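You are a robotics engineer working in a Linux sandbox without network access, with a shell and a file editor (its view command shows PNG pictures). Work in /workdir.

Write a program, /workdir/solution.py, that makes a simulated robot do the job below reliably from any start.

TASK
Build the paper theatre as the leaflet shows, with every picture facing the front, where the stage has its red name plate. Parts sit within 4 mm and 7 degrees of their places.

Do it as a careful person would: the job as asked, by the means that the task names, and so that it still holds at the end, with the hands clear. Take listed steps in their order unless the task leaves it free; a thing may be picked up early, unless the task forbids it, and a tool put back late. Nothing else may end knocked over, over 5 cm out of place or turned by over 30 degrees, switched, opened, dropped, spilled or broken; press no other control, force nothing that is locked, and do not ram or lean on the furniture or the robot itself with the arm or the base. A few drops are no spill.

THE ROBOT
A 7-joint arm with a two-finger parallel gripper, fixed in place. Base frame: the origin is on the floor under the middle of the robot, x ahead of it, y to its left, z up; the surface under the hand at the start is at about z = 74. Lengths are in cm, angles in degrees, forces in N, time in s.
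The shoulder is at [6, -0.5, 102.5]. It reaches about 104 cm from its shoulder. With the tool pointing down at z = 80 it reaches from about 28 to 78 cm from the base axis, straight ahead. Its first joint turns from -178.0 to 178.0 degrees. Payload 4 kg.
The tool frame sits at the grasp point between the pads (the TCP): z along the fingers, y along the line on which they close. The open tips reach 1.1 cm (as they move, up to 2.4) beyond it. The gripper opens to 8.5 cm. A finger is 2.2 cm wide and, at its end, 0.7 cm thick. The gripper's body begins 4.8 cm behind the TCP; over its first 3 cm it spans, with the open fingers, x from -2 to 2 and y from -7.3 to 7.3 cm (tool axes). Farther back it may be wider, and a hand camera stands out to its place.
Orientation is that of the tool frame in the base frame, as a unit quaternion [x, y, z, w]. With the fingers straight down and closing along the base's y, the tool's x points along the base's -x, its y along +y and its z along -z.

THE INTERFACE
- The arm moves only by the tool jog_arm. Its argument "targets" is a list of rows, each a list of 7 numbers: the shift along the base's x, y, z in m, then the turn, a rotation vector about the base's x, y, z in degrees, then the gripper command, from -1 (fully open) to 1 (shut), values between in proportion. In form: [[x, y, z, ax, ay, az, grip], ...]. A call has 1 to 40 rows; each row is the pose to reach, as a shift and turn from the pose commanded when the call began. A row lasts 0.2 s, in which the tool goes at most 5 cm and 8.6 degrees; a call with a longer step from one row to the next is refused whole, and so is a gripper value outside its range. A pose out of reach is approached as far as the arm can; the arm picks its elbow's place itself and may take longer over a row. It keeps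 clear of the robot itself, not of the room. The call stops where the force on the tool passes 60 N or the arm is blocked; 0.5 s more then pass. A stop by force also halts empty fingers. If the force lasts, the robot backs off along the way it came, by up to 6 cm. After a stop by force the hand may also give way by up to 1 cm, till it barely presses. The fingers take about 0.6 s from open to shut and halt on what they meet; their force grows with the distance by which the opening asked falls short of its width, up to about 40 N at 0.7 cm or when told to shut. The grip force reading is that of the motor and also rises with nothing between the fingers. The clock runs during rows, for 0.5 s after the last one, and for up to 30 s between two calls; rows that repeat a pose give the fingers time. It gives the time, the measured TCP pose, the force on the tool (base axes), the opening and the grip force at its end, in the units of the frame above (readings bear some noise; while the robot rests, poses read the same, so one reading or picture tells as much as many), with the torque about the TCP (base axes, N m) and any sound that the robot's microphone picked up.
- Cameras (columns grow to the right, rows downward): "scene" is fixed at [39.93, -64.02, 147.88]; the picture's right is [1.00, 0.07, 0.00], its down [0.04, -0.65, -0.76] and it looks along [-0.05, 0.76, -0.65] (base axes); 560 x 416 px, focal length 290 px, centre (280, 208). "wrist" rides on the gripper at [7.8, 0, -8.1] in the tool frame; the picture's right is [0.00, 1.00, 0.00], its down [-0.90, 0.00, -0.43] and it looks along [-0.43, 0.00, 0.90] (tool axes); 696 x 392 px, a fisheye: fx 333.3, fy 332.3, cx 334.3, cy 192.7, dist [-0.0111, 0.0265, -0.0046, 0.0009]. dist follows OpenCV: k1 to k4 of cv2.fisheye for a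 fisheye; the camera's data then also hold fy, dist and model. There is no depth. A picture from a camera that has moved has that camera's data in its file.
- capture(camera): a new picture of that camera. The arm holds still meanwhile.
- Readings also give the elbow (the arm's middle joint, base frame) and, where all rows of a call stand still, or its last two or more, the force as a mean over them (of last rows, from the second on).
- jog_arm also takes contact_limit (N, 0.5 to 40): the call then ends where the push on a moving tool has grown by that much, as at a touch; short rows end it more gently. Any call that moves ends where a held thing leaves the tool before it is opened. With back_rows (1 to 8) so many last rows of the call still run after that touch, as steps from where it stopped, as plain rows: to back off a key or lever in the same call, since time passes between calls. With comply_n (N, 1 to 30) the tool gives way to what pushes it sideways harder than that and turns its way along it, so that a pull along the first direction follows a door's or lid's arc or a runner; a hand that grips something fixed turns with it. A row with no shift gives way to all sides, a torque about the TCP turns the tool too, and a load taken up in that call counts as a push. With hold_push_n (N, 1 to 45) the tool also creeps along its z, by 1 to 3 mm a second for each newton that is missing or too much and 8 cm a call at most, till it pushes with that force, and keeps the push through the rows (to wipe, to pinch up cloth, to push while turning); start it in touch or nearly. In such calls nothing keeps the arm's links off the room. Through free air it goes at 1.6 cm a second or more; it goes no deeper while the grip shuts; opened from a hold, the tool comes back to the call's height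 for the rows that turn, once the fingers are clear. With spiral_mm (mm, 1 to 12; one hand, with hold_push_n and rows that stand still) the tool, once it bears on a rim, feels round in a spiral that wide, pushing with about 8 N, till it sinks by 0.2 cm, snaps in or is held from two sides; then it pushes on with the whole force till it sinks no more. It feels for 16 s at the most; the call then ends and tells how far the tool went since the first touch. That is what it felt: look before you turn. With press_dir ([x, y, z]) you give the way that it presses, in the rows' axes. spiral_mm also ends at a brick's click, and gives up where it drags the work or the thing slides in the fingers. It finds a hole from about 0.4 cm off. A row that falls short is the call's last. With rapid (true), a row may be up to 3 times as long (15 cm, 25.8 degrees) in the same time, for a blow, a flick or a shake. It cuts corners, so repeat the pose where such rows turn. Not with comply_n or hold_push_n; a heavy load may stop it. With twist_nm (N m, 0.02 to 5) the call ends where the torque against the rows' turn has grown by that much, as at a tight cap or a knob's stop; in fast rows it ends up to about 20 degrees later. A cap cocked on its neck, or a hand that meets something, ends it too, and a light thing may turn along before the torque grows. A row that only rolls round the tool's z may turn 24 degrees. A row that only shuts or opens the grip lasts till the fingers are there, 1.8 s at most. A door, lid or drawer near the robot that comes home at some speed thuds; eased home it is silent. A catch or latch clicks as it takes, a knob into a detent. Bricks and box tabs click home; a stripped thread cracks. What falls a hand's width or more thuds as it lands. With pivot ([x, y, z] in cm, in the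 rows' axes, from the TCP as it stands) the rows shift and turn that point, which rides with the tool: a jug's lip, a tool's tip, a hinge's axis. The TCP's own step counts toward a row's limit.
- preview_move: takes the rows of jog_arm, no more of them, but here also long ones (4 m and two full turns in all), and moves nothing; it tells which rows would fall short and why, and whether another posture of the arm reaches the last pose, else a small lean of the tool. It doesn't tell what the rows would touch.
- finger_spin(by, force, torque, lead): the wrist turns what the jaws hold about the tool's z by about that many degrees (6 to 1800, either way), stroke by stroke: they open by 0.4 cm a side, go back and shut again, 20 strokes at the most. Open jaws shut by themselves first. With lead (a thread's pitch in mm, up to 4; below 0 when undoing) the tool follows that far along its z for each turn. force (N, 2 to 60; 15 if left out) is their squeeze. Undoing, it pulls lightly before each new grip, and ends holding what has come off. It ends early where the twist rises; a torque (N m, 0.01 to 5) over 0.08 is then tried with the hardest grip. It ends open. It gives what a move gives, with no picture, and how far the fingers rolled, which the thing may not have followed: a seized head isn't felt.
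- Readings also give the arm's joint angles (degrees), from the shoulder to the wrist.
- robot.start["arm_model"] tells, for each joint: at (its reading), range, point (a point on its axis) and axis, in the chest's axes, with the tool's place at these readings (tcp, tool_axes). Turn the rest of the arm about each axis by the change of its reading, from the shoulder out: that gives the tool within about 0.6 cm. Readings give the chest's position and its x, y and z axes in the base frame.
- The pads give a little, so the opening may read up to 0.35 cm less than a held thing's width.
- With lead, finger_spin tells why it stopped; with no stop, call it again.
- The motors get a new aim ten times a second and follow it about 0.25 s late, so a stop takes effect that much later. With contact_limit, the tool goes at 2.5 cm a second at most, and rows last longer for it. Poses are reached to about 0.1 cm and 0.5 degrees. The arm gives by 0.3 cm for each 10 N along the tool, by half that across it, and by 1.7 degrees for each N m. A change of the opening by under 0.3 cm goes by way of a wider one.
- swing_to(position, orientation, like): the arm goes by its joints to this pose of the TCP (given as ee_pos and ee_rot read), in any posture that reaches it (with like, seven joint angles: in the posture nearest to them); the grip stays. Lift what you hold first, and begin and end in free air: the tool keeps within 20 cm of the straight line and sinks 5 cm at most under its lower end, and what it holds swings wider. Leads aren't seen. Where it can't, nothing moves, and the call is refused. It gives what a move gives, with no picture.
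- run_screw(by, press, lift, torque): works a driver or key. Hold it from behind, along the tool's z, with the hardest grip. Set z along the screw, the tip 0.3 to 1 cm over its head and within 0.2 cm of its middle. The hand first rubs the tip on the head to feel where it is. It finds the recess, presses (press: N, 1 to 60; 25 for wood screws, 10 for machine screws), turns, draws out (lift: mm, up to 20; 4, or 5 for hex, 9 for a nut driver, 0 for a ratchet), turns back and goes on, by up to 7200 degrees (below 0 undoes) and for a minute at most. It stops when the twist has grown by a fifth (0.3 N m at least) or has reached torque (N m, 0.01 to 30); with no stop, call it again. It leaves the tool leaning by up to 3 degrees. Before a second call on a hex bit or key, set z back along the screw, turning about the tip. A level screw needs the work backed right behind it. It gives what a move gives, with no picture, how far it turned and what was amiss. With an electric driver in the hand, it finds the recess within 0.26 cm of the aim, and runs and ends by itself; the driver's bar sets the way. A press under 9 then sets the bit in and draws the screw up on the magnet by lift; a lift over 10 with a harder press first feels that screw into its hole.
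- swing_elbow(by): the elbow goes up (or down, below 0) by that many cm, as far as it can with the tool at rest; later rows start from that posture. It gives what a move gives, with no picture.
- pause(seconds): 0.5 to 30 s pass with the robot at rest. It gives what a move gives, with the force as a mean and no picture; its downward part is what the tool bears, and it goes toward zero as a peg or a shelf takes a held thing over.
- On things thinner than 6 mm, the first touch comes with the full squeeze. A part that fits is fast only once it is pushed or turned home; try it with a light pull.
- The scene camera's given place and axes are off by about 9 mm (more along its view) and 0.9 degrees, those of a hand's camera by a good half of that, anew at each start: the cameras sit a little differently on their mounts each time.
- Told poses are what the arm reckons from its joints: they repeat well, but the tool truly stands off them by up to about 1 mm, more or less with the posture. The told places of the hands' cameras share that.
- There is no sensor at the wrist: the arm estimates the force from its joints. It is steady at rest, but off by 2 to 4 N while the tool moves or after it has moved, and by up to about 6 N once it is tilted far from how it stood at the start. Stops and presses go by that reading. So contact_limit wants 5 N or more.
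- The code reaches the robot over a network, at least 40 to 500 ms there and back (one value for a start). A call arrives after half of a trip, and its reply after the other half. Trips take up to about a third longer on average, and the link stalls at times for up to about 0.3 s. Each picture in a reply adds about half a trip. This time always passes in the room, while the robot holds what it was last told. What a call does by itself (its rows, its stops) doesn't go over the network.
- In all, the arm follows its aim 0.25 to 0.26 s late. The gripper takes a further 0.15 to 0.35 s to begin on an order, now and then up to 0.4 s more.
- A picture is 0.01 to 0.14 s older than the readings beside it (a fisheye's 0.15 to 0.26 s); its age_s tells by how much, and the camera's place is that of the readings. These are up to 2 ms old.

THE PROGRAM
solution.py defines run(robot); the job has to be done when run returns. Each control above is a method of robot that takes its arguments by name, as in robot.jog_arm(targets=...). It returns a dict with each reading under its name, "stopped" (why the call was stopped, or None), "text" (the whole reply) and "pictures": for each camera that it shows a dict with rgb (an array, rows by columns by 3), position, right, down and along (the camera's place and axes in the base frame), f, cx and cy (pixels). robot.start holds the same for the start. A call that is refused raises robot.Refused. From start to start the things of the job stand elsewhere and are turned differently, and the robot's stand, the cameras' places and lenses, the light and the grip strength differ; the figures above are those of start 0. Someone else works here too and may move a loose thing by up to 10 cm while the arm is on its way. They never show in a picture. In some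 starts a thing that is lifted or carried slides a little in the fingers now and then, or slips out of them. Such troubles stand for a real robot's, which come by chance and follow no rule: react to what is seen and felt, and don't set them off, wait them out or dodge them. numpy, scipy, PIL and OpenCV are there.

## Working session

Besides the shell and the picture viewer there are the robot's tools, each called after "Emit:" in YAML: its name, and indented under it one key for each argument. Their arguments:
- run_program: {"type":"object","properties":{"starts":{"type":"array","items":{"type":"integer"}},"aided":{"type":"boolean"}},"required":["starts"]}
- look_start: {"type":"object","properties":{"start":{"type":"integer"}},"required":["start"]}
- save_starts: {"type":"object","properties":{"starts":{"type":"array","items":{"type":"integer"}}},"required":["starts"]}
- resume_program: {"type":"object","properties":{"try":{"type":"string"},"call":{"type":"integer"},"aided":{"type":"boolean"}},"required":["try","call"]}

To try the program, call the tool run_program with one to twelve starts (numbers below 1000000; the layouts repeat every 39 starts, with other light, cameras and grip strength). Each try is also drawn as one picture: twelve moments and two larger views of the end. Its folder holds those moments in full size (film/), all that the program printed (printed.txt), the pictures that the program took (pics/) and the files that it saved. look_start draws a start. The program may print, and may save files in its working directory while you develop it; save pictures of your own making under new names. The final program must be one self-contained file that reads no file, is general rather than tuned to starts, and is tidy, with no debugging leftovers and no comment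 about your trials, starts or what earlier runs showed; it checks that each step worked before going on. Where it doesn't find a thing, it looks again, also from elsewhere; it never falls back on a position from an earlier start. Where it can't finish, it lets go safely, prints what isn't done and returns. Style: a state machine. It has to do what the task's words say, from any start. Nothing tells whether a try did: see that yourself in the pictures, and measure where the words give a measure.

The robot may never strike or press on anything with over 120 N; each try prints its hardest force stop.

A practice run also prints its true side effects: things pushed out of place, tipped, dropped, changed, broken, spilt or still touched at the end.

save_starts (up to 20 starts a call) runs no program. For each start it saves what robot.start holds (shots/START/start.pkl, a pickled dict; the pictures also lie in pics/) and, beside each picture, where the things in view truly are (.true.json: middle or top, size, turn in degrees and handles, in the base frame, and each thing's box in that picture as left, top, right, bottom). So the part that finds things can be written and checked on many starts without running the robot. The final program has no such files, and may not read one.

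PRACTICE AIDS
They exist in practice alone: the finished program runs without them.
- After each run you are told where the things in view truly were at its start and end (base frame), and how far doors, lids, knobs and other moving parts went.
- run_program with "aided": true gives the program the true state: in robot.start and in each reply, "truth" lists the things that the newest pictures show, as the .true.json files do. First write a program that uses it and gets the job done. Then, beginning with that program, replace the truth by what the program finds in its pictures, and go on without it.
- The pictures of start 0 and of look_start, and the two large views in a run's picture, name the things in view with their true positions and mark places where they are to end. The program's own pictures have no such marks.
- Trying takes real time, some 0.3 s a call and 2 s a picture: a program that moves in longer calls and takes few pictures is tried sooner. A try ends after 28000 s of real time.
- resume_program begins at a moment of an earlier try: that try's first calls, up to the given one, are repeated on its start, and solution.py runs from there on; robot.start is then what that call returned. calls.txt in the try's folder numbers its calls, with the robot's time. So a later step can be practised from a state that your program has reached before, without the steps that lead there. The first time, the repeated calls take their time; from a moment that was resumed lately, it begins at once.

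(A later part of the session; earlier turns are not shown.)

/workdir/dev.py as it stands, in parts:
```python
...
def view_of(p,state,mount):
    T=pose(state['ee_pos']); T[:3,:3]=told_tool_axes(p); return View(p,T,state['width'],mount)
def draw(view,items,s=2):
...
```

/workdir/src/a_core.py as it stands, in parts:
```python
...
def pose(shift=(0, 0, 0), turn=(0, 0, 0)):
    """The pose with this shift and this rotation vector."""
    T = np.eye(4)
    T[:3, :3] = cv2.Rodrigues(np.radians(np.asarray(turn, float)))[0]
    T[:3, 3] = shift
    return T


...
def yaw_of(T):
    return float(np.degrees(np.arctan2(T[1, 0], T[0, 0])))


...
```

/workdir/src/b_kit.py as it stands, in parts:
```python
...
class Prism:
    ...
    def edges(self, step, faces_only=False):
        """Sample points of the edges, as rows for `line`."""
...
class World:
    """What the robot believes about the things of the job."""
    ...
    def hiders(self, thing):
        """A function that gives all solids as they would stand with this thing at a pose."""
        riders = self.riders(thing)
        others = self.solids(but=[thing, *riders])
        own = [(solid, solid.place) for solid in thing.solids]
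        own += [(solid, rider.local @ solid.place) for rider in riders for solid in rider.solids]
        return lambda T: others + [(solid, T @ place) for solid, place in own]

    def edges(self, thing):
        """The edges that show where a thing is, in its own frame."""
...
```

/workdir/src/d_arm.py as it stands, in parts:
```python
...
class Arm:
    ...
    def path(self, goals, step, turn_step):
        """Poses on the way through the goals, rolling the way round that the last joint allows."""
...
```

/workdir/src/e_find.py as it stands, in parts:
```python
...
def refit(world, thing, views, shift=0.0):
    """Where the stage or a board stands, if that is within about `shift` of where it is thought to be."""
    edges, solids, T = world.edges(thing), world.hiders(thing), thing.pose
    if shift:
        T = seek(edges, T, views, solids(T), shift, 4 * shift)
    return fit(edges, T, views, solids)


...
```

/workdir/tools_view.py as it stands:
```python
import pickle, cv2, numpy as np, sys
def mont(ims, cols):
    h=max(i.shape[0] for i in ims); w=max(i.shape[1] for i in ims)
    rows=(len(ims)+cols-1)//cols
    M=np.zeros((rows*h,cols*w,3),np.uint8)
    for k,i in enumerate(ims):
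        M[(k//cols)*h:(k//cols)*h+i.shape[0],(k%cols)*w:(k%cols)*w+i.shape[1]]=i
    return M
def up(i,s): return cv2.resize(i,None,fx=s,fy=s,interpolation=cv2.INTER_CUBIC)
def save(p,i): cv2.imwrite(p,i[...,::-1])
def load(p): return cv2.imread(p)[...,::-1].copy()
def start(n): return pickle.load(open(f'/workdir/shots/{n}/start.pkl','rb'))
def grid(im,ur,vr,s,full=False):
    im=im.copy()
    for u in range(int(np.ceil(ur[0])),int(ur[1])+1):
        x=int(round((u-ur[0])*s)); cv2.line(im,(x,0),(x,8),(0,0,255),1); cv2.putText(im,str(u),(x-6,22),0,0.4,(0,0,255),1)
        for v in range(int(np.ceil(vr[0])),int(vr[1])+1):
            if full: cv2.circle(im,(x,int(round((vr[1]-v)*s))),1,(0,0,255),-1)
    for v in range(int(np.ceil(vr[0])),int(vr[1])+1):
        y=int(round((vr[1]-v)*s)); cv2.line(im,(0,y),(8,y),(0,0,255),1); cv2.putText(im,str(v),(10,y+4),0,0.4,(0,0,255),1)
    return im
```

Emit:
run_program:
  starts: [0]
  aided: true

```text
start 0: the program ran to its end; ended at 381 s after 342 calls; force stops 0; side effects: none; picture: runs/012_start0/film.png
truly, at the start (base frame, cm): theatre stage middle [57.3, 4.6, 75.3], turned -92.0 degrees; fountain figure middle [48.1, 33.7, 78.2], turned -89.0 degrees; armchair figure middle [48.0, 40.1, 78.0], turned -89.0 degrees; flower urn figure middle [54.1, 33.8, 78.0], turned -89.0 degrees; dancer figure middle [54.0, 40.2, 78.7], turned -89.0 degrees; footlight strip middle [60.1, 37.1, 76.7], turned -89.0 degrees; garden backdrop middle [65.2, -20.5, 81.2], turned -92.0 degrees; tree wing middle [51.9, -15.0, 81.0], turned -92.0 degrees; tree wing middle [51.6, -25.2, 81.0], turned -92.0 degrees; column wing middle [45.1, -14.2, 81.0], turned -92.0 degrees; column wing middle [44.8, -25.6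, 81.0], turned -92.0 degrees; stage arch middle [58.3, -20.3, 81.2], turned -92.0 degrees; roof beam middle [40.5, 32.9, 75.1], turned -13.0 degrees; roof beam middle [42.8, 2.4, 75.1], turned 16.0 degrees; roof crest middle [66.6, 33.0, 77.2], turned -89.0 degrees; figure board middle [56.7, 32.8, 74.9], turned -89.0 degrees
truly, at the end (base frame, cm): theatre stage middle [57.3, 4.6, 75.3], turned -92.0 degrees; fountain figure middle [61.5, 4.4, 78.7], turned -92.0 degrees; armchair figure middle [58.8, 7.1, 78.4], turned -92.0 degrees; flower urn figure middle [58.6, 1.9, 78.4], turned -92.0 degrees; dancer figure middle [55.7, 4.7, 79.2], turned -92.0 degrees; footlight strip middle [50.1, 4.9, 77.1], turned -92.0 degrees; garden backdrop middle [64.3, 4.3, 81.6], turned -92.0 degrees; tree wing middle [61.8, 11.1, 81.4], turned -92.0 degrees; tree wing middle [61.2, -2.3, 81.4], turned -92.0 degrees; column wing middle [59.0, 11.8, 81.4], turned -93.0 degrees; column wing middle [58.4, -2.8, 81.4], turned -92.0 degrees; stage arch middle [52.9, 4.7, 81.6], turned -92.0 degrees; roof beam middle [58.2, -3.7, 87.7], turned -92.0 degrees; roof beam middle [59.0, 12.7, 87.7], turned -92.0 degrees; roof crest middle [54.3, 4.7, 89.7], turned -93.0 degrees; leaflet middle [85.2, 2.5, 87.3], turned -82.0 degrees
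fountain short 0.03 None [-0.5, -2.6, 4.1]
armchair short 0.05 None [-2.2, -2.5, 7.0]
flower urn short 0.05 None [-1.7, -2.0, 6.7]
footlights short 0.07 None [-1.7, -1.9, 5.0]
dancer short 0.06 None [-2.0, -0.3, 6.4]
backdrop short 0.04 None [-1.4, -2.7, 4.4]
left tree short 0.03 None [-0.5, -1.4, 5.1]
right tree short 0.05 None [-1.3, -0.5, 4.6]
left column short 0.03 None [-0.6, -2.3, 3.7]
right column short 0.07 None [-0.9, -2.4, 3.2]
arch short 0.03 None [-2.7, -3.0, 5.5]
first beam short 0.04 None [-1.9, -1.4, 4.7]
second beam short 0.01 None [-2.3, -1.9, 1.8]
crest short -0.03 None [-0.1, 0.0, 3.5]
The theatre is built.
clock 380.6 cpu 30 calls 342
```

View /workdir/runs/012_start0/film.png

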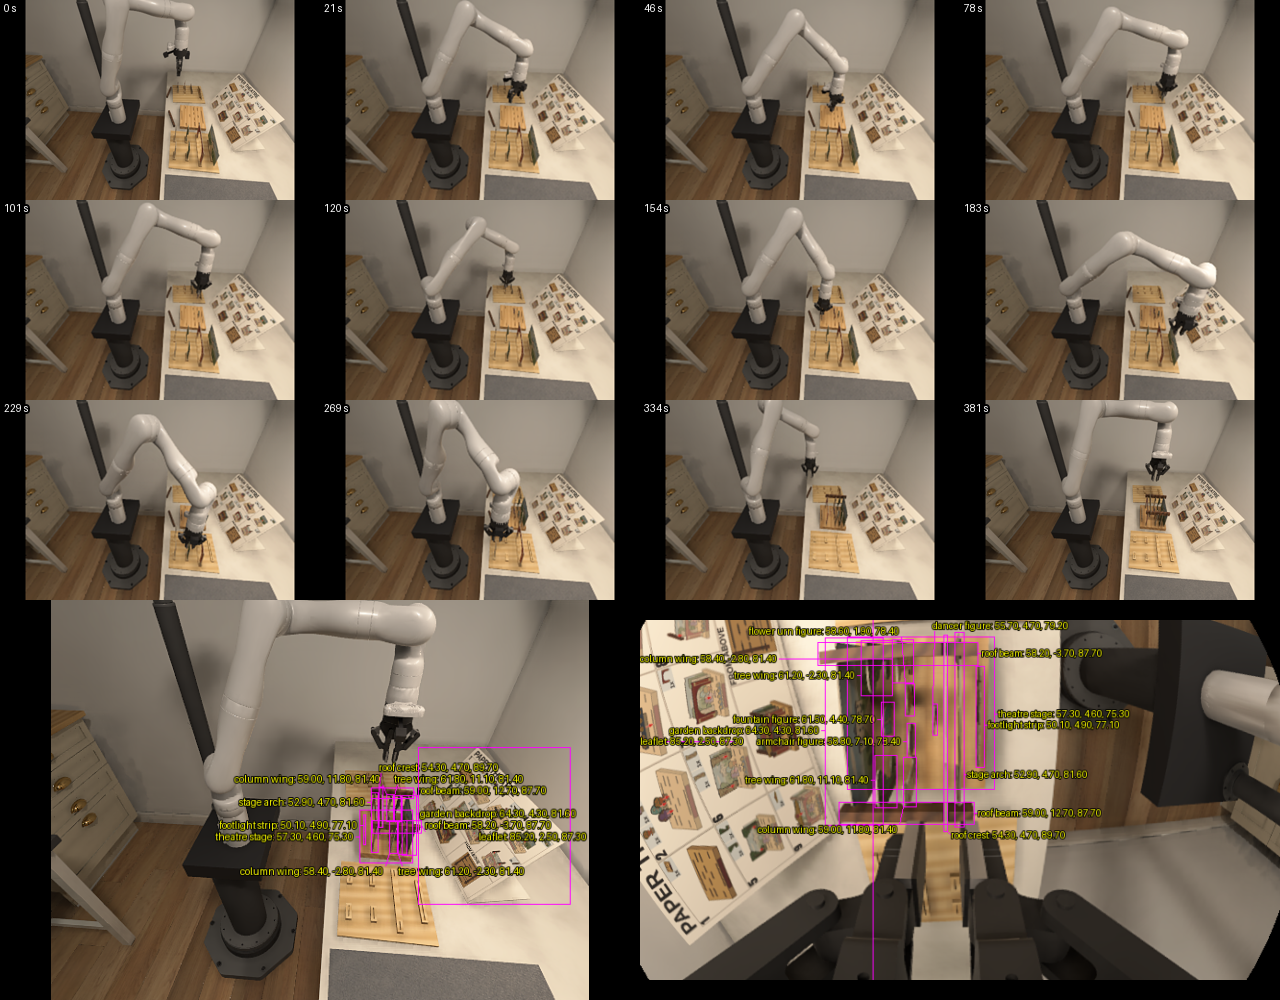

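```bash
cd /workdir; cp -r src src_v1; cat >> dev.py <<'EOF'
class Rec: pass
def runlog(run):
    d=glob.glob(f'/workdir/runs/{run}*')[0]; L=pickle.load(open(d+'/log.pkl','rb'))
    pics=sorted(glob.glob(d+'/pics/*.png')); pics=[p for p in pics if not os.path.basename(p).startswith('000')]
    caps=[e for e in L if e['call']=='capture']
    for e,p in zip(caps,pics): e['png']=p
    return L,caps
def cap_view(e,mount=None):
    p=dict(e['lens']); p['rgb']=load(e['png']); return view_of(p,e['state'],e['mount'].copy() if mount is None else mount)
def cap_world(e):
    W=World(); arm=Rec(); arm.pose=cap_view(e).tool; arm.name='arm'; by={t.name:t for t in W.things}; by['arm']=arm
    for t in W.things:
        t.local,c=e['belief'][t.name]; t.carrier=by[c] if c else None
    W.by=by
    return W
def label(im,t):
    im=im.copy(); cv2.putText(im,t,(5,18),0,.6,(255,0,0),2); return im
EOF
python3 -c "
from dev import *
L,C=runlog('012_start0')
print(len(C),[(e['n'],e['tag'],os.path.basename(e['png'])) for e in C[10:24]])
sel=[e for e in C if e['tag']=='lift']
save('v/a.png',mont([label(load(e['png'])[:,150:520],e['thing']) for e in sel],5))
"
```

```text
147 [(26, 'calibrate_camera', '032_wrist.png'), (28, 'calibrate_camera', '035_wrist.png'), (30, 'approach', '038_wrist.png'), (32, 'approach', '040_wrist.png'), (35, 'grip', '043_wrist.png'), (37, 'grip', '046_wrist.png'), (39, 'lift', '048_wrist.png'), (42, 'carry', '052_wrist.png'), (44, 'align', '054_wrist.png'), (46, 'align', '056_wrist.png'), (49, 'insert', '060_wrist.png'), (52, 'release', '063_wrist.png'), (54, 'approach', '066_wrist.png'), (56, 'approach', '068_wrist.png')]
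```

View /workdir/v/a.png

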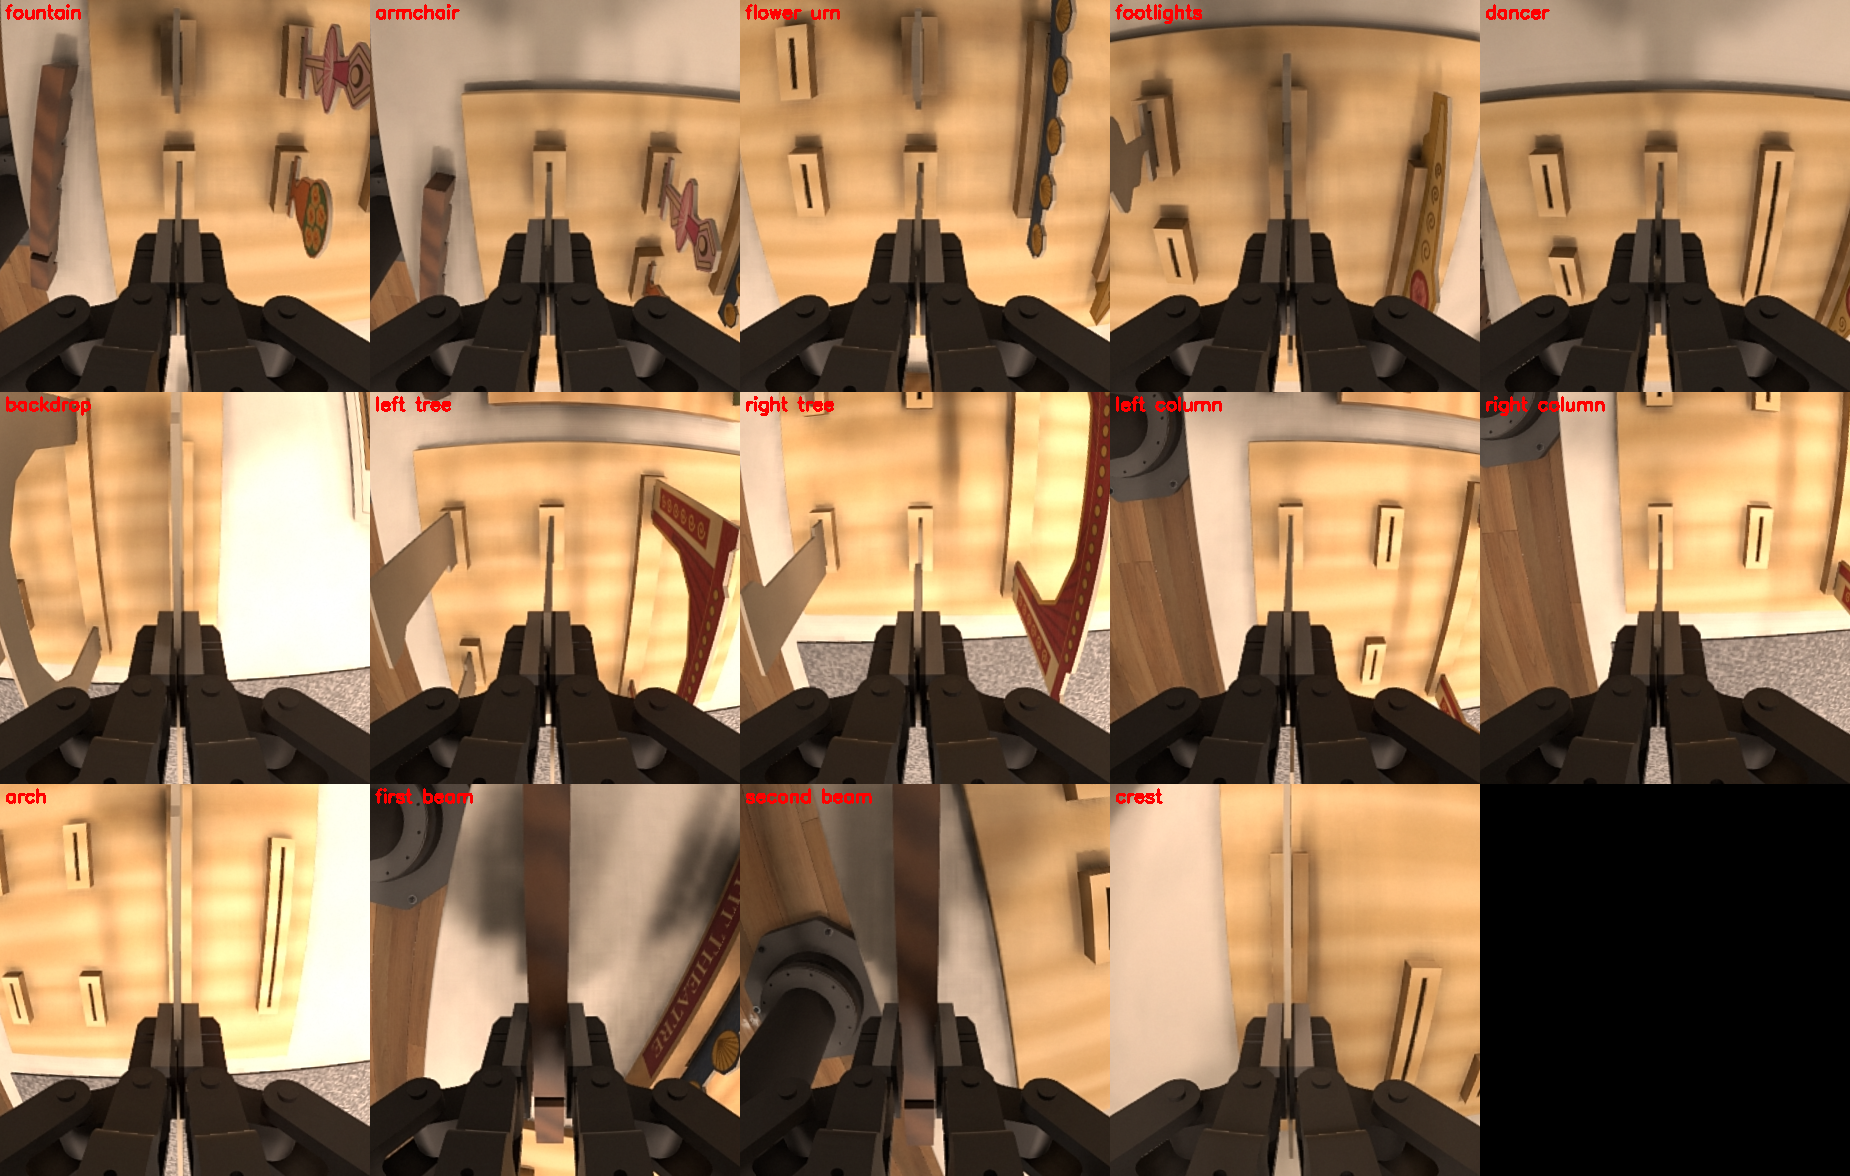

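Emit:
run_program:
  starts: [40,42,45,46,48,51,52,53]
  aided: true

```text
start 40: the program ran to its end; ended at 77 s after 43 calls; force stops 0; side effects: pt fountain is still touched; picture: runs/013_start40/film.png
truly, at the start (base frame, cm): theatre stage middle [63.5, 14.6, 75.3], turned -92.0 degrees; fountain figure middle [52.5, 41.0, 78.2], turned -90.0 degrees; armchair figure middle [52.5, 47.4, 78.0], turned -90.0 degrees; flower urn figure middle [58.5, 41.0, 78.0], turned -90.0 degrees; dancer figure middle [58.5, 47.4, 78.7], turned -90.0 degrees; footlight strip middle [64.5, 44.2, 76.7], turned -90.0 degrees; garden backdrop middle [70.3, -10.9, 81.2], turned -89.0 degrees; tree wing middle [56.7, -6.1, 81.0], turned -89.0 degrees; tree wing middle [57.0, -16.3, 81.0], turned -89.0 degrees; column wing middle [49.9, -5.7, 81.0], turned -89.0 degrees; column wing middle [50.2, -17.1, 81.0], turned -89.0 degrees; stage arch middle [63.4, -11.1, 81.2], turned -89.0 degrees; roof beam middle [57.5, 34.5, 75.9], turned -90.0 degrees; roof beam middle [51.4, 18.0, 75.1], turned 8.0 degrees; roof crest middle [71.0, 40.0, 77.2], turned -90.0 degrees; figure board middle [61.0, 40.0, 74.9], turned -90.0 degrees
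truly, at the end (base frame, cm): theatre stage middle [63.5, 14.6, 75.3], turned -92.0 degrees; fountain figure middle [67.8, 14.5, 79.0], turned -92.0 degrees; armchair figure middle [52.3, 47.3, 78.0], turned -90.0 degrees; flower urn figure middle [58.4, 40.9, 78.0], turned -90.0 degrees; dancer figure middle [58.3, 47.3, 78.7], turned -90.0 degrees; footlight strip middle [64.3, 44.1, 76.7], turned -90.0 degrees; garden backdrop middle [70.3, -10.9, 81.2], turned -89.0 degrees; tree wing middle [56.7, -6.1, 81.0], turned -89.0 degrees; tree wing middle [57.0, -16.3, 81.0], turned -89.0 degrees; column wing middle [49.9, -5.7, 81.0], turned -89.0 degrees; column wing middle [50.2, -17.1, 81.0], turned -89.0 degrees; stage arch middle [63.4, -11.1, 81.2], turned -89.0 degrees; roof beam middle [57.4, 34.4, 75.9], turned -90.0 degrees; roof beam middle [51.4, 18.0, 75.1], turned 8.0 degrees; roof crest middle [70.9, 40.0, 77.2], turned -90.0 degrees; leaflet middle [90.8, 21.4, 87.3], turned -92.0 degrees
Not done: stage moved
clock 77.2 cpu 25 calls 43

start 42: the program ran to its end; ended at 227 s after 143 calls; force stops 0; side effects: pt lights is still touched; picture: runs/013_start42/film.png
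truly, at the start (base frame, cm): theatre stage middle [62.5, 5.3, 75.3], turned 89.0 degrees; fountain figure middle [54.1, 31.5, 78.2], turned -91.0 degrees; armchair figure middle [54.2, 37.9, 78.0], turned -91.0 degrees; flower urn figure middle [60.1, 31.5, 78.0], turned -91.0 degrees; dancer figure middle [60.2, 37.9, 78.7], turned -91.0 degrees; footlight strip middle [66.1, 34.6, 76.7], turned -91.0 degrees; garden backdrop middle [69.6, -20.0, 81.2], turned -88.0 degrees; tree wing middle [56.0, -15.4, 81.0], turned -88.0 degrees; tree wing middle [56.4, -25.6, 81.0], turned -88.0 degrees; column wing middle [49.2, -15.1, 81.0], turned -88.0 degrees; column wing middle [49.6, -26.5, 81.0], turned -88.0 degrees; stage arch middle [62.7, -20.3, 81.2], turned -88.0 degrees; roof beam middle [46.4, 16.3, 75.1], turned -173.0 degrees; roof beam middle [58.9, 20.6, 75.9], turned -91.0 degrees; roof crest middle [72.5, 30.3, 77.2], turned -91.0 degrees; scenery board middle [59.6, -20.4, 74.9], turned -88.0 degrees
truly, at the end (base frame, cm): theatre stage middle [62.5, 5.3, 75.3], turned 89.0 degrees; fountain figure middle [58.3, 5.3, 78.7], turned 89.0 degrees; armchair figure middle [61.1, 2.7, 78.4], turned 89.0 degrees; flower urn figure middle [61.2, 7.8, 78.4], turned 89.0 degrees; dancer figure middle [60.3, 37.9, 78.7], turned -91.0 degrees; footlight strip middle [69.7, 5.1, 78.3], turned 89.0 degrees; garden backdrop middle [69.6, -20.0, 81.2], turned -88.0 degrees; tree wing middle [56.0, -15.4, 81.0], turned -88.0 degrees; tree wing middle [56.4, -25.6, 81.0], turned -88.0 degrees; column wing middle [49.2, -15.1, 81.0], turned -88.0 degrees; column wing middle [49.6, -26.5, 81.0], turned -88.0 degrees; stage arch middle [62.7, -20.3, 81.2], turned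 -88.0 degrees; roof beam middle [46.4, 16.3, 75.1], turned -173.0 degrees; roof beam middle [59.0, 20.6, 75.9], turned -91.0 degrees; roof crest middle [72.7, 30.3, 77.2], turned -91.0 degrees; leaflet middle [91.2, 4.6, 87.3], turned -92.0 degrees
fountain short 0.06 None [0.0, 0.5, 6.9]
armchair short 0.04 None [1.0, -1.9, 3.6]
flower urn short 0.01 None [-0.8, -1.8, 3.5]
   [118 insert stop: stopped in row 5: the force on the tool changed by as much as was asked; the commanded pose now lies on the ro]
footlights short 1.30 stopped in row 5: the force on the tool changed by as much as was asked; the commanded pose now lies on the row's line, as far along as the tool got [1.5, -1.4, 1.8]
   [126 insert stop: stopped in row 5: the force on the tool changed by as much as was asked; the commanded pose now lies on the ro]
footlights short 1.27 stopped in row 5: the force on the tool changed by as much as was asked; the commanded pose now lies on the row's line, as far along as the tool got [1.0, -3.0, 2.7]
   [134 insert stop: stopped in row 5: the force on the tool changed by as much as was asked; the commanded pose now lies on the ro]
footlights short 1.31 stopped in row 5: the force on the tool changed by as much as was asked; the commanded pose now lies on the row's line, as far along as the tool got [-0.7, -1.6, 1.7]
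   [142 insert stop: stopped in row 5: the force on the tool changed by as much as was asked; the commanded pose now lies on the ro]
footlights short 1.23 stopped in row 5: the force on the tool changed by as much as was asked; the commanded pose now lies on the row's line, as far along as the tool got [0.9, -3.1, 0.9]
Not done: gave up trying to set the footlights in
clock 226.4 cpu 25 calls 143

start 45: the program ran to its end; ended at 172 s after 122 calls; force stops 0; side effects: pt lights is still touched; picture: runs/013_start45/film.png
truly, at the start (base frame, cm): theatre stage middle [58.0, -1.0, 75.3], turned -95.0 degrees; fountain figure middle [47.5, 26.0, 78.2], turned -90.0 degrees; armchair figure middle [47.5, 32.4, 78.0], turned -90.0 degrees; flower urn figure middle [53.5, 26.1, 78.0], turned -90.0 degrees; dancer figure middle [53.5, 32.4, 78.7], turned -90.0 degrees; footlight strip middle [59.5, 29.2, 76.7], turned -90.0 degrees; garden backdrop middle [66.1, -26.0, 81.2], turned -90.0 degrees; tree wing middle [52.6, -20.9, 81.0], turned -90.0 degrees; tree wing middle [52.6, -31.1, 81.0], turned -90.0 degrees; column wing middle [45.8, -20.3, 81.0], turned -90.0 degrees; column wing middle [45.8, -31.7, 81.0], turned -90.0 degrees; stage arch middle [59.2, -26.0, 81.2], turned -90.0 degrees; roof beam middle [65.8, 50.3, 75.1], turned 59.0 degrees; roof beam middle [42.5, 5.1, 75.1], turned 29.0 degrees; roof crest middle [66.0, 25.0, 77.2], turned -90.0 degrees; scenery board middle [56.0, -26.0, 74.9], turned -90.0 degrees
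truly, at the end (base frame, cm): theatre stage middle [58.0, -1.0, 75.3], turned -95.0 degrees; fountain figure middle [62.2, -1.4, 78.7], turned -95.0 degrees; armchair figure middle [59.7, 1.5, 78.4], turned -95.0 degrees; flower urn figure middle [59.2, -3.7, 78.4], turned -95.0 degrees; dancer figure middle [53.7, 32.4, 78.7], turned -90.0 degrees; footlight strip middle [50.9, -0.3, 79.3], turned -95.0 degrees; garden backdrop middle [66.1, -26.0, 81.2], turned -90.0 degrees; tree wing middle [52.6, -20.9, 81.0], turned -90.0 degrees; tree wing middle [52.6, -31.1, 81.0], turned -90.0 degrees; column wing middle [45.8, -20.3, 81.0], turned -90.0 degrees; column wing middle [45.8, -31.7, 81.0], turned -90.0 degrees; stage arch middle [59.2, -26.0, 81.2], turned -90.0 degrees; roof beam middle [65.8, 50.3, 75.1], turned 59.0 degrees; roof beam middle [42.5, 5.1, 75.1], turned 29.0 degrees; roof crest middle [66.2, 25.0, 77.2], turned -90.0 degrees; scenery board middle [56.0, -26.0, 74.9], turned -90.0 degrees
fountain short 0.05 None [-1.2, 0.6, 2.3]
armchair short 0.06 None [-0.2, -1.4, 2.2]
   [95 insert stop: stopped in row 5: the force on the tool changed by as much as was asked; the commanded pose now lies on the ro]
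flower urn short 1.22 stopped in row 5: the force on the tool changed by as much as was asked; the commanded pose now lies on the row's line, as far along as the tool got [-1.7, -0.2, 0.4]
flower urn short 0.06 None [-3.1, -2.3, 4.7]
Not done: stage moved
clock 171.5 cpu 26 calls 122

start 46: the program ran to its end; ended at 444 s after 342 calls; force stops 0; side effects: none; picture: runs/013_start46/film.png
truly, at the start (base frame, cm): theatre stage middle [60.4, 18.7, 75.3], turned -88.0 degrees; fountain figure middle [46.2, 46.3, 78.2], turned -82.0 degrees; armchair figure middle [45.2, 52.6, 78.0], turned -82.0 degrees; flower urn figure middle [52.1, 47.2, 78.0], turned -82.0 degrees; dancer figure middle [51.2, 53.5, 78.7], turned -82.0 degrees; footlight strip middle [57.6, 51.2, 76.7], turned -82.0 degrees; garden backdrop middle [65.4, -6.1, 81.2], turned -91.0 degrees; tree wing middle [52.1, -0.7, 81.0], turned -91.0 degrees; tree wing middle [51.9, -10.9, 81.0], turned -91.0 degrees; column wing middle [45.3, 0.1, 81.0], turned -91.0 degrees; column wing middle [45.1, -11.3, 81.0], turned -91.0 degrees; stage arch middle [58.6, -6.0, 81.2], turned -91.0 degrees; roof beam middle [52.0, 40.6, 75.9], turned -82.0 degrees; roof beam middle [47.0, 35.6, 75.9], turned -69.0 degrees; roof crest middle [64.6, 47.9, 77.2], turned -82.0 degrees; figure board middle [54.7, 46.5, 74.9], turned -82.0 degrees
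truly, at the end (base frame, cm): theatre stage middle [60.4, 18.7, 75.3], turned -88.0 degrees; fountain figure middle [64.6, 18.9, 78.7], turned -89.0 degrees; armchair figure middle [61.7, 21.4, 78.4], turned -88.0 degrees; flower urn figure middle [61.9, 16.2, 78.4], turned -89.0 degrees; dancer figure middle [58.8, 18.7, 79.2], turned -88.0 degrees; footlight strip middle [53.2, 18.5, 77.1], turned -89.0 degrees; garden backdrop middle [67.4, 18.9, 81.6], turned -88.0 degrees; tree wing middle [64.4, 25.6, 81.4], turned -88.0 degrees; tree wing middle [64.7, 12.1, 81.4], turned -88.0 degrees; column wing middle [61.6, 26.1, 81.4], turned -89.0 degrees; column wing middle [56.0, -3.1, 76.0], turned 113.0 degrees; stage arch middle [56.0, 18.6, 81.6], turned -88.0 degrees; roof beam middle [61.5, 26.9, 87.7], turned -88.0 degrees; roof beam middle [61.9, 10.5, 87.7], turned -89.0 degrees; roof crest middle [57.4, 18.6, 89.7], turned -88.0 degrees; leaflet middle [84.5, 27.3, 87.3], turned -85.0 degrees
fountain short 0.03 None [0.1, -0.5, 2.3]
armchair short 0.06 None [-1.8, -0.1, 2.6]
flower urn short 0.08 None [1.5, 0.4, 2.8]
footlights short 0.07 None [0.0, 1.2, 2.9]
dancer short 0.06 None [-0.1, 0.8, 1.6]
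backdrop short 0.07 None [0.0, 3.0, 1.4]
left tree short 0.06 None [1.5, 0.7, 2.6]
right tree short 0.08 None [1.3, 0.0, 1.4]
left column short 0.07 None [1.1, 0.0, 1.3]
   [239 carry stop: stopped in row 12: the held thing left the tool; the commanded pose is now the measured one]
right column short -0.10 None [-0.7, 0.9, -0.8]
arch short 0.05 None [0.8, 1.5, 0.8]
first beam short 0.11 None [-1.1, 1.4, 3.1]
second beam short 0.00 None [0.8, 1.5, -0.6]
crest short -0.05 None [0.6, -1.2, 3.0]
The theatre is built.
clock 443.1 cpu 30 calls 342

start 48: the program ran to its end; ended at 475 s after 318 calls; force stops 0; side effects: pt beam is still touched; picture: runs/013_start48/film.png
truly, at the start (base frame, cm): theatre stage middle [50.8, 16.6, 75.3], turned 5.0 degrees; fountain figure middle [42.0, 44.2, 78.2], turned -83.0 degrees; armchair figure middle [41.3, 50.6, 78.0], turned -83.0 degrees; flower urn figure middle [48.0, 45.0, 78.0], turned -83.0 degrees; dancer figure middle [47.3, 51.3, 78.7], turned -83.0 degrees; footlight strip middle [53.6, 48.8, 76.7], turned -83.0 degrees; garden backdrop middle [59.0, -8.1, 81.2], turned -85.0 degrees; tree wing middle [45.2, -4.1, 81.0], turned -85.0 degrees; tree wing middle [46.0, -14.2, 81.0], turned -85.0 degrees; column wing middle [38.3, -4.0, 81.0], turned -85.0 degrees; column wing middle [39.2, -15.4, 81.0], turned -85.0 degrees; stage arch middle [52.1, -8.6, 81.2], turned -85.0 degrees; roof beam middle [51.3, 36.7, 75.9], turned -64.0 degrees; roof beam middle [56.4, 52.4, 75.9], turned 12.0 degrees; roof crest middle [60.5, 45.4, 77.2], turned -83.0 degrees; figure board middle [50.6, 44.2, 74.9], turned -83.0 degrees
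truly, at the end (base frame, cm): theatre stage middle [50.8, 16.6, 75.3], turned 5.0 degrees; fountain figure middle [50.4, 20.8, 78.7], turned 5.0 degrees; armchair figure middle [48.0, 17.7, 78.4], turned 5.0 degrees; flower urn figure middle [53.2, 18.2, 78.4], turned 5.0 degrees; dancer figure middle [50.9, 15.0, 79.2], turned 5.0 degrees; footlight strip middle [51.3, 9.4, 77.1], turned 5.0 degrees; garden backdrop middle [50.1, 23.5, 81.6], turned 5.0 degrees; tree wing middle [43.7, 20.2, 81.4], turned 5.0 degrees; tree wing middle [57.1, 21.3, 81.4], turned 5.0 degrees; column wing middle [43.4, 17.4, 81.4], turned 5.0 degrees; column wing middle [58.0, 18.6, 81.4], turned 5.0 degrees; stage arch middle [51.1, 12.5, 81.6], turned 5.0 degrees; roof beam middle [51.4, 36.7, 75.9], turned -64.0 degrees; roof beam middle [42.5, 16.7, 88.7], turned 5.0 degrees; roof crest middle [60.6, 45.4, 77.2], turned -83.0 degrees; scenery board middle [48.9, -8.9, 74.9], turned -86.0 degrees
fountain short 0.03 None [-2.4, -0.7, 2.9]
armchair short 0.02 None [0.0, 1.5, 2.7]
flower urn short 0.02 None [-1.9, -0.3, 2.2]
footlights short 0.03 None [-0.8, -0.5, 3.3]
dancer short 0.01 None [-0.3, -1.0, 3.6]
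   [163 insert stop: stopped in row 7: the force on the tool changed by as much as was asked; the commanded pose now lies on the ro]
backdrop short 0.07 stopped in row 7: the force on the tool changed by as much as was asked; the commanded pose now lies on the row's line, as far along as the tool got [-0.9, 0.4, 0.1]
left tree short 0.01 None [0.1, -0.6, 4.0]
right tree short 0.04 None [-2.1, 0.3, 2.4]
left column short 0.04 None [-0.2, -0.2, 2.8]
right column short 0.06 None [-1.7, -0.2, 3.1]
arch short 0.04 None [-2.8, 0.3, 4.4]
   [293 insert stop: stopped in row 6: the force on the tool changed by as much as was asked; the commanded pose now lies on the ro]
first beam short 0.97 stopped in row 6: the force on the tool changed by as much as was asked; the commanded pose now lies on the row's line, as far along as the tool got [-0.1, -0.2, 1.5]
   [301 insert stop: stopped in row 6: the force on the tool changed by as much as was asked; the commanded pose now lies on the ro]
first beam short 1.01 stopped in row 6: the force on the tool changed by as much as was asked; the commanded pose now lies on the row's line, as far along as the tool got [0.0, -0.5, 1.1]
   [309 insert stop: stopped in row 6: the force on the tool changed by as much as was asked; the commanded pose now lies on the ro]
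first beam short 0.97 stopped in row 6: the force on the tool changed by as much as was asked; the commanded pose now lies on the row's line, as far along as the tool got [0.7, 0.2, 0.8]
   [317 insert stop: stopped in row 6: the force on the tool changed by as much as was asked; the commanded pose now lies on the ro]
first beam short 0.99 stopped in row 6: the force on the tool changed by as much as was asked; the commanded pose now lies on the row's line, as far along as the tool got [1.0, -1.1, 1.5]
Not done: gave up trying to set the first beam in
clock 474.4 cpu 29 calls 318

start 51: the program ran to its end; ended at 589 s after 358 calls; force stops 0; side effects: none; picture: runs/013_start51/film.png
truly, at the start (base frame, cm): theatre stage middle [64.2, -0.2, 75.3], turned -90.0 degrees; fountain figure middle [53.8, 26.7, 78.2], turned -91.0 degrees; armchair figure middle [53.9, 33.1, 78.0], turned -91.0 degrees; flower urn figure middle [59.8, 26.6, 78.0], turned -91.0 degrees; dancer figure middle [59.9, 33.0, 78.7], turned -91.0 degrees; footlight strip middle [65.9, 29.7, 76.7], turned -91.0 degrees; garden backdrop middle [70.2, -26.0, 81.2], turned -92.0 degrees; tree wing middle [56.9, -20.5, 81.0], turned -92.0 degrees; tree wing middle [56.6, -30.7, 81.0], turned -92.0 degrees; column wing middle [50.1, -19.7, 81.0], turned -92.0 degrees; column wing middle [49.8, -31.1, 81.0], turned -92.0 degrees; stage arch middle [63.3, -25.8, 81.2], turned -92.0 degrees; roof beam middle [63.0, 36.4, 75.9], turned 8.0 degrees; roof beam middle [46.3, 18.0, 75.1], turned 1.0 degrees; roof crest middle [72.3, 25.4, 77.2], turned -91.0 degrees; scenery board middle [60.2, -25.7, 74.9], turned -92.0 degrees
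truly, at the end (base frame, cm): theatre stage middle [64.2, -0.2, 75.3], turned -90.0 degrees; fountain figure middle [68.4, -0.3, 78.7], turned -90.0 degrees; armchair figure middle [65.6, 2.5, 78.4], turned -90.0 degrees; flower urn figure middle [65.6, -2.7, 78.4], turned -90.0 degrees; dancer figure middle [62.6, -0.2, 79.2], turned -90.0 degrees; footlight strip middle [57.0, -0.1, 77.1], turned -90.0 degrees; garden backdrop middle [71.2, -0.2, 81.6], turned -90.0 degrees; tree wing middle [68.5, 6.5, 81.4], turned -90.0 degrees; tree wing middle [68.4, -7.0, 81.4], turned -90.0 degrees; column wing middle [65.7, 7.1, 81.4], turned -90.0 degrees; column wing middle [65.6, -7.5, 81.4], turned -90.0 degrees; stage arch middle [59.8, -0.2, 81.6], turned -90.0 degrees; roof beam middle [65.5, 8.0, 87.7], turned -90.0 degrees; roof beam middle [65.4, -8.5, 87.7], turned -90.0 degrees; roof crest middle [61.2, -0.1, 89.7], turned -90.0 degrees; leaflet middle [89.3, -6.1, 87.3], turned -87.0 degrees
   [48 insert stop: stopped in row 5: the force on the tool changed by as much as was asked; the commanded pose now lies on the ro]
fountain short 1.27 stopped in row 5: the force on the tool changed by as much as was asked; the commanded pose now lies on the row's line, as far along as the tool got [1.5, 0.5, 1.3]
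fountain short 0.06 None [0.0, 0.2, 2.7]
armchair short 0.07 None [0.8, 1.2, 3.5]
flower urn short 0.05 None [0.1, 1.0, 4.2]
footlights short 0.05 None [0.5, 0.4, 4.0]
dancer short 0.06 None [0.4, 0.3, 3.4]
backdrop short 0.06 None [-0.2, 0.3, 2.3]
left tree short 0.05 None [0.8, 0.4, 3.1]
right tree short 0.06 None [0.1, 0.2, 3.9]
left column short 0.02 None [1.5, 0.2, 3.3]
right column short 0.05 None [0.1, 0.4, 2.7]
arch short 0.04 None [0.8, 3.1, 4.1]
   [297 insert stop: stopped in row 6: the force on the tool changed by as much as was asked; the commanded pose now lies on the ro]
first beam short 1.00 stopped in row 6: the force on the tool changed by as much as was asked; the commanded pose now lies on the row's line, as far along as the tool got [0.6, 1.6, 1.6]
first beam short -0.00 None [1.3, 0.7, 2.1]
second beam short -0.01 None [2.0, 1.7, 3.0]
crest short -0.07 None [0.2, 0.2, 2.1]
The theatre is built.
clock 587.9 cpu 30 calls 358

start 52: the program ran to its end; ended at 449 s after 357 calls; force stops 0; side effects: none; picture: runs/013_start52/film.png
truly, at the start (base frame, cm): theatre stage middle [51.7, -0.3, 75.3], turned -19.0 degrees; fountain figure middle [47.5, 26.0, 78.2], turned -90.0 degrees; armchair figure middle [47.5, 32.4, 78.0], turned -90.0 degrees; flower urn figure middle [53.5, 26.1, 78.0], turned -90.0 degrees; dancer figure middle [53.5, 32.4, 78.7], turned -90.0 degrees; footlight strip middle [59.5, 29.2, 76.7], turned -90.0 degrees; garden backdrop middle [65.1, -26.1, 81.2], turned -90.0 degrees; tree wing middle [51.7, -20.9, 81.0], turned -90.0 degrees; tree wing middle [51.7, -31.1, 81.0], turned -90.0 degrees; column wing middle [44.9, -20.3, 81.0], turned -90.0 degrees; column wing middle [44.9, -31.7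, 81.0], turned -90.0 degrees; stage arch middle [58.3, -26.1, 81.2], turned -90.0 degrees; roof beam middle [70.1, 27.9, 75.1], turned -179.0 degrees; roof beam middle [46.7, 20.2, 75.9], turned 95.0 degrees; roof crest middle [66.0, 25.0, 77.2], turned -90.0 degrees; figure board middle [56.0, 25.0, 74.9], turned -90.0 degrees
truly, at the end (base frame, cm): theatre stage middle [51.7, -0.3, 75.3], turned -19.0 degrees; fountain figure middle [53.1, 3.7, 78.7], turned -19.0 degrees; armchair figure middle [49.8, 1.9, 78.4], turned -19.0 degrees; flower urn figure middle [54.6, 0.2, 78.4], turned -19.0 degrees; dancer figure middle [51.1, -1.8, 79.2], turned -19.0 degrees; footlight strip middle [49.3, -7.1, 77.1], turned -19.0 degrees; garden backdrop middle [54.0, 6.3, 81.6], turned -19.0 degrees; tree wing middle [46.8, 5.9, 81.4], turned -19.0 degrees; tree wing middle [59.5, 1.5, 81.4], turned -19.0 degrees; column wing middle [45.2, 3.5, 81.4], turned -19.0 degrees; column wing middle [59.1, -1.3, 81.4], turned -19.0 degrees; stage arch middle [50.3, -4.4, 81.6], turned -19.0 degrees; roof beam middle [60.0, -1.7, 87.7], turned -19.0 degrees; roof beam middle [44.4, 3.6, 87.7], turned -19.0 degrees; roof crest middle [50.9, -3.1, 89.7], turned -19.0 degrees; scenery board middle [55.0, -26.0, 74.9], turned -90.0 degrees
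fountain short 0.06 None [-1.7, -1.0, 3.3]
armchair short 0.03 None [-2.6, -1.9, 4.1]
flower urn short 0.07 None [0.6, -0.2, 3.4]
footlights short 0.08 None [-0.3, -0.3, 5.5]
dancer short 0.07 None [-0.8, -2.2, 4.1]
backdrop short 0.08 None [-0.9, -1.5, 3.6]
left tree short 0.06 None [-0.1, -0.5, 4.2]
right tree short 0.09 None [-0.1, -1.5, 0.9]
left column short 0.04 None [0.3, -2.0, 3.3]
right column short 0.02 None [-1.1, -0.5, 3.3]
arch short 0.08 None [-0.9, -2.9, 3.7]
   [289 insert stop: stopped in row 7: the force on the tool changed by as much as was asked; the commanded pose now lies on the ro]
first beam short 0.76 stopped in row 7: the force on the tool changed by as much as was asked; the commanded pose now lies on the row's line, as far along as the tool got [-0.4, -2.2, -0.1]
   [297 insert stop: stopped in row 7: the force on the tool changed by as much as was asked; the commanded pose now lies on the ro]
first beam short 0.62 stopped in row 7: the force on the tool changed by as much as was asked; the commanded pose now lies on the row's line, as far along as the tool got [0.3, -0.6, 0.6]
first beam short 0.06 None [-2.5, -0.8, 4.6]
second beam short -0.01 None [0.4, -0.9, 2.9]
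crest short 0.19 None [-1.6, 0.4, 5.7]
The theatre is built.
clock 448.4 cpu 32 calls 357

start 53: the program ran to its end; ended at 368 s after 324 calls; force stops 0; side effects: none; picture: runs/013_start53/film.png
truly, at the start (base frame, cm): theatre stage middle [55.3, -0.3, 75.3], turned -88.0 degrees; fountain figure middle [42.5, 26.0, 78.2], turned -90.0 degrees; armchair figure middle [42.5, 32.4, 78.0], turned -90.0 degrees; flower urn figure middle [48.5, 26.1, 78.0], turned -90.0 degrees; dancer figure middle [48.5, 32.4, 78.7], turned -90.0 degrees; footlight strip middle [54.5, 29.2, 76.7], turned -90.0 degrees; garden backdrop middle [61.2, -25.9, 81.2], turned -91.0 degrees; tree wing middle [47.9, -20.6, 81.0], turned -91.0 degrees; tree wing middle [47.7, -30.8, 81.0], turned -91.0 degrees; column wing middle [41.1, -19.9, 81.0], turned -91.0 degrees; column wing middle [40.9, -31.3, 81.0], turned -91.0 degrees; stage arch middle [54.4, -25.8, 81.2], turned -91.0 degrees; roof beam middle [49.3, 46.9, 75.1], turned 41.0 degrees; roof beam middle [34.6, -9.0, 75.1], turned 174.0 degrees; roof crest middle [61.0, 25.0, 77.2], turned -90.0 degrees; figure board middle [51.0, 25.0, 74.9], turned -90.0 degrees
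truly, at the end (base frame, cm): theatre stage middle [55.4, -0.3, 75.3], turned -88.0 degrees; fountain figure middle [59.6, -0.2, 78.7], turned -88.0 degrees; dancer figure middle [53.8, -0.3, 79.2], turned -88.0 degrees; footlight strip middle [48.2, -0.5, 77.1], turned -88.0 degrees; garden backdrop middle [62.4, 0.0, 81.6], turned -88.0 degrees; tree wing middle [59.3, 6.6, 81.4], turned -88.0 degrees; tree wing middle [59.8, -6.8, 81.4], turned -88.0 degrees; column wing middle [56.5, 7.1, 81.4], turned -88.0 degrees; column wing middle [57.0, -7.6, 81.4], turned -88.0 degrees; stage arch middle [51.0, -0.4, 81.6], turned -88.0 degrees; roof beam middle [56.9, -8.3, 87.7], turned -88.0 degrees; roof beam middle [34.6, -9.0, 75.1], turned 174.0 degrees; roof crest middle [61.0, 25.0, 77.2], turned -90.0 degrees; figure board middle [51.0, 25.0, 74.9], turned -90.0 degrees; leaflet middle [80.3, -2.1, 87.3], turned -84.0 degrees
   [49 insert stop: stopped in row 5: the force on the tool changed by as much as was asked; the commanded pose now lies on the ro]
fountain short 1.32 stopped in row 5: the force on the tool changed by as much as was asked; the commanded pose now lies on the row's line, as far along as the tool got [-0.7, -0.8, 1.8]
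fountain short 0.06 None [0.3, 0.9, 5.2]
   [80 insert stop: stopped in row 5: the force on the tool changed by as much as was asked; the commanded pose now lies on the ro]
armchair short 1.20 stopped in row 5: the force on the tool changed by as much as was asked; the commanded pose now lies on the row's line, as far along as the tool got [-0.8, -0.2, 0.0]
armchair short 0.08 None [-0.5, -0.4, 5.4]
flower urn short 0.02 None [0.1, 0.7, 3.7]
   [134 insert stop: stopped in row 5: the force on the tool changed by as much as was asked; the commanded pose now lies on the ro]
footlights short 1.26 stopped in row 5: the force on the tool changed by as much as was asked; the commanded pose now lies on the row's line, as far along as the tool got [0.4, 1.8, 1.6]
footlights short 0.05 None [1.0, 1.8, 4.5]
dancer short 0.06 None [-0.9, 1.8, 6.4]
backdrop short 0.07 None [0.0, 3.0, 4.5]
left tree short 0.05 None [-0.8, 0.4, 5.4]
right tree short 0.07 None [-1.2, 1.6, 5.0]
left column short 0.03 None [0.0, -1.2, 4.8]
right column short 0.05 None [-2.2, 2.5, 4.2]
arch short 0.04 None [-1.6, 1.9, 5.6]
first beam short 0.01 None [-0.5, 0.3, 5.5]
Not done: beam moved
clock 368.1 cpu 33 calls 324
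```

```bash
cd /workdir
cat > t12.py <<'EOF'
from dev import *
ims=[]
for run in ('013_start40','013_start45'):
    L,C=runlog(run)
    for e in C[-2:]:
        v=cap_view(e); W=cap_world(e); f=refit(W,W.stage,[v]); print(run,e['tag'],f.match,f.count)
        ims.append(draw(v,[(W.edges(W.stage),f.pose,W.hiders(W.stage)(f.pose))],1.35))
L,C=runlog('013_start53')
for e in C[-2:]:
    v=cap_view(e); W=cap_world(e); b=W.beams[1]; print(e['tag'],b.pose[:3,3],yaw_of(b.pose))
    ims.append(draw(v,[(b.edges,b.pose,[])],1.35))
save('v/a.png',mont(ims,2))
EOF
python3 t12.py
```

```text
013_start40 carry 0.8419979862750523 252
013_start40 align 0.3779685114111219 168
013_start45 carry 0.9397623396027681 221
013_start45 align 0.3309145416491307 104
approach [61.288 25.    75.4  ] 90.0077437486097
approach [61.209 23.936 75.4  ] 89.4572279599642
```

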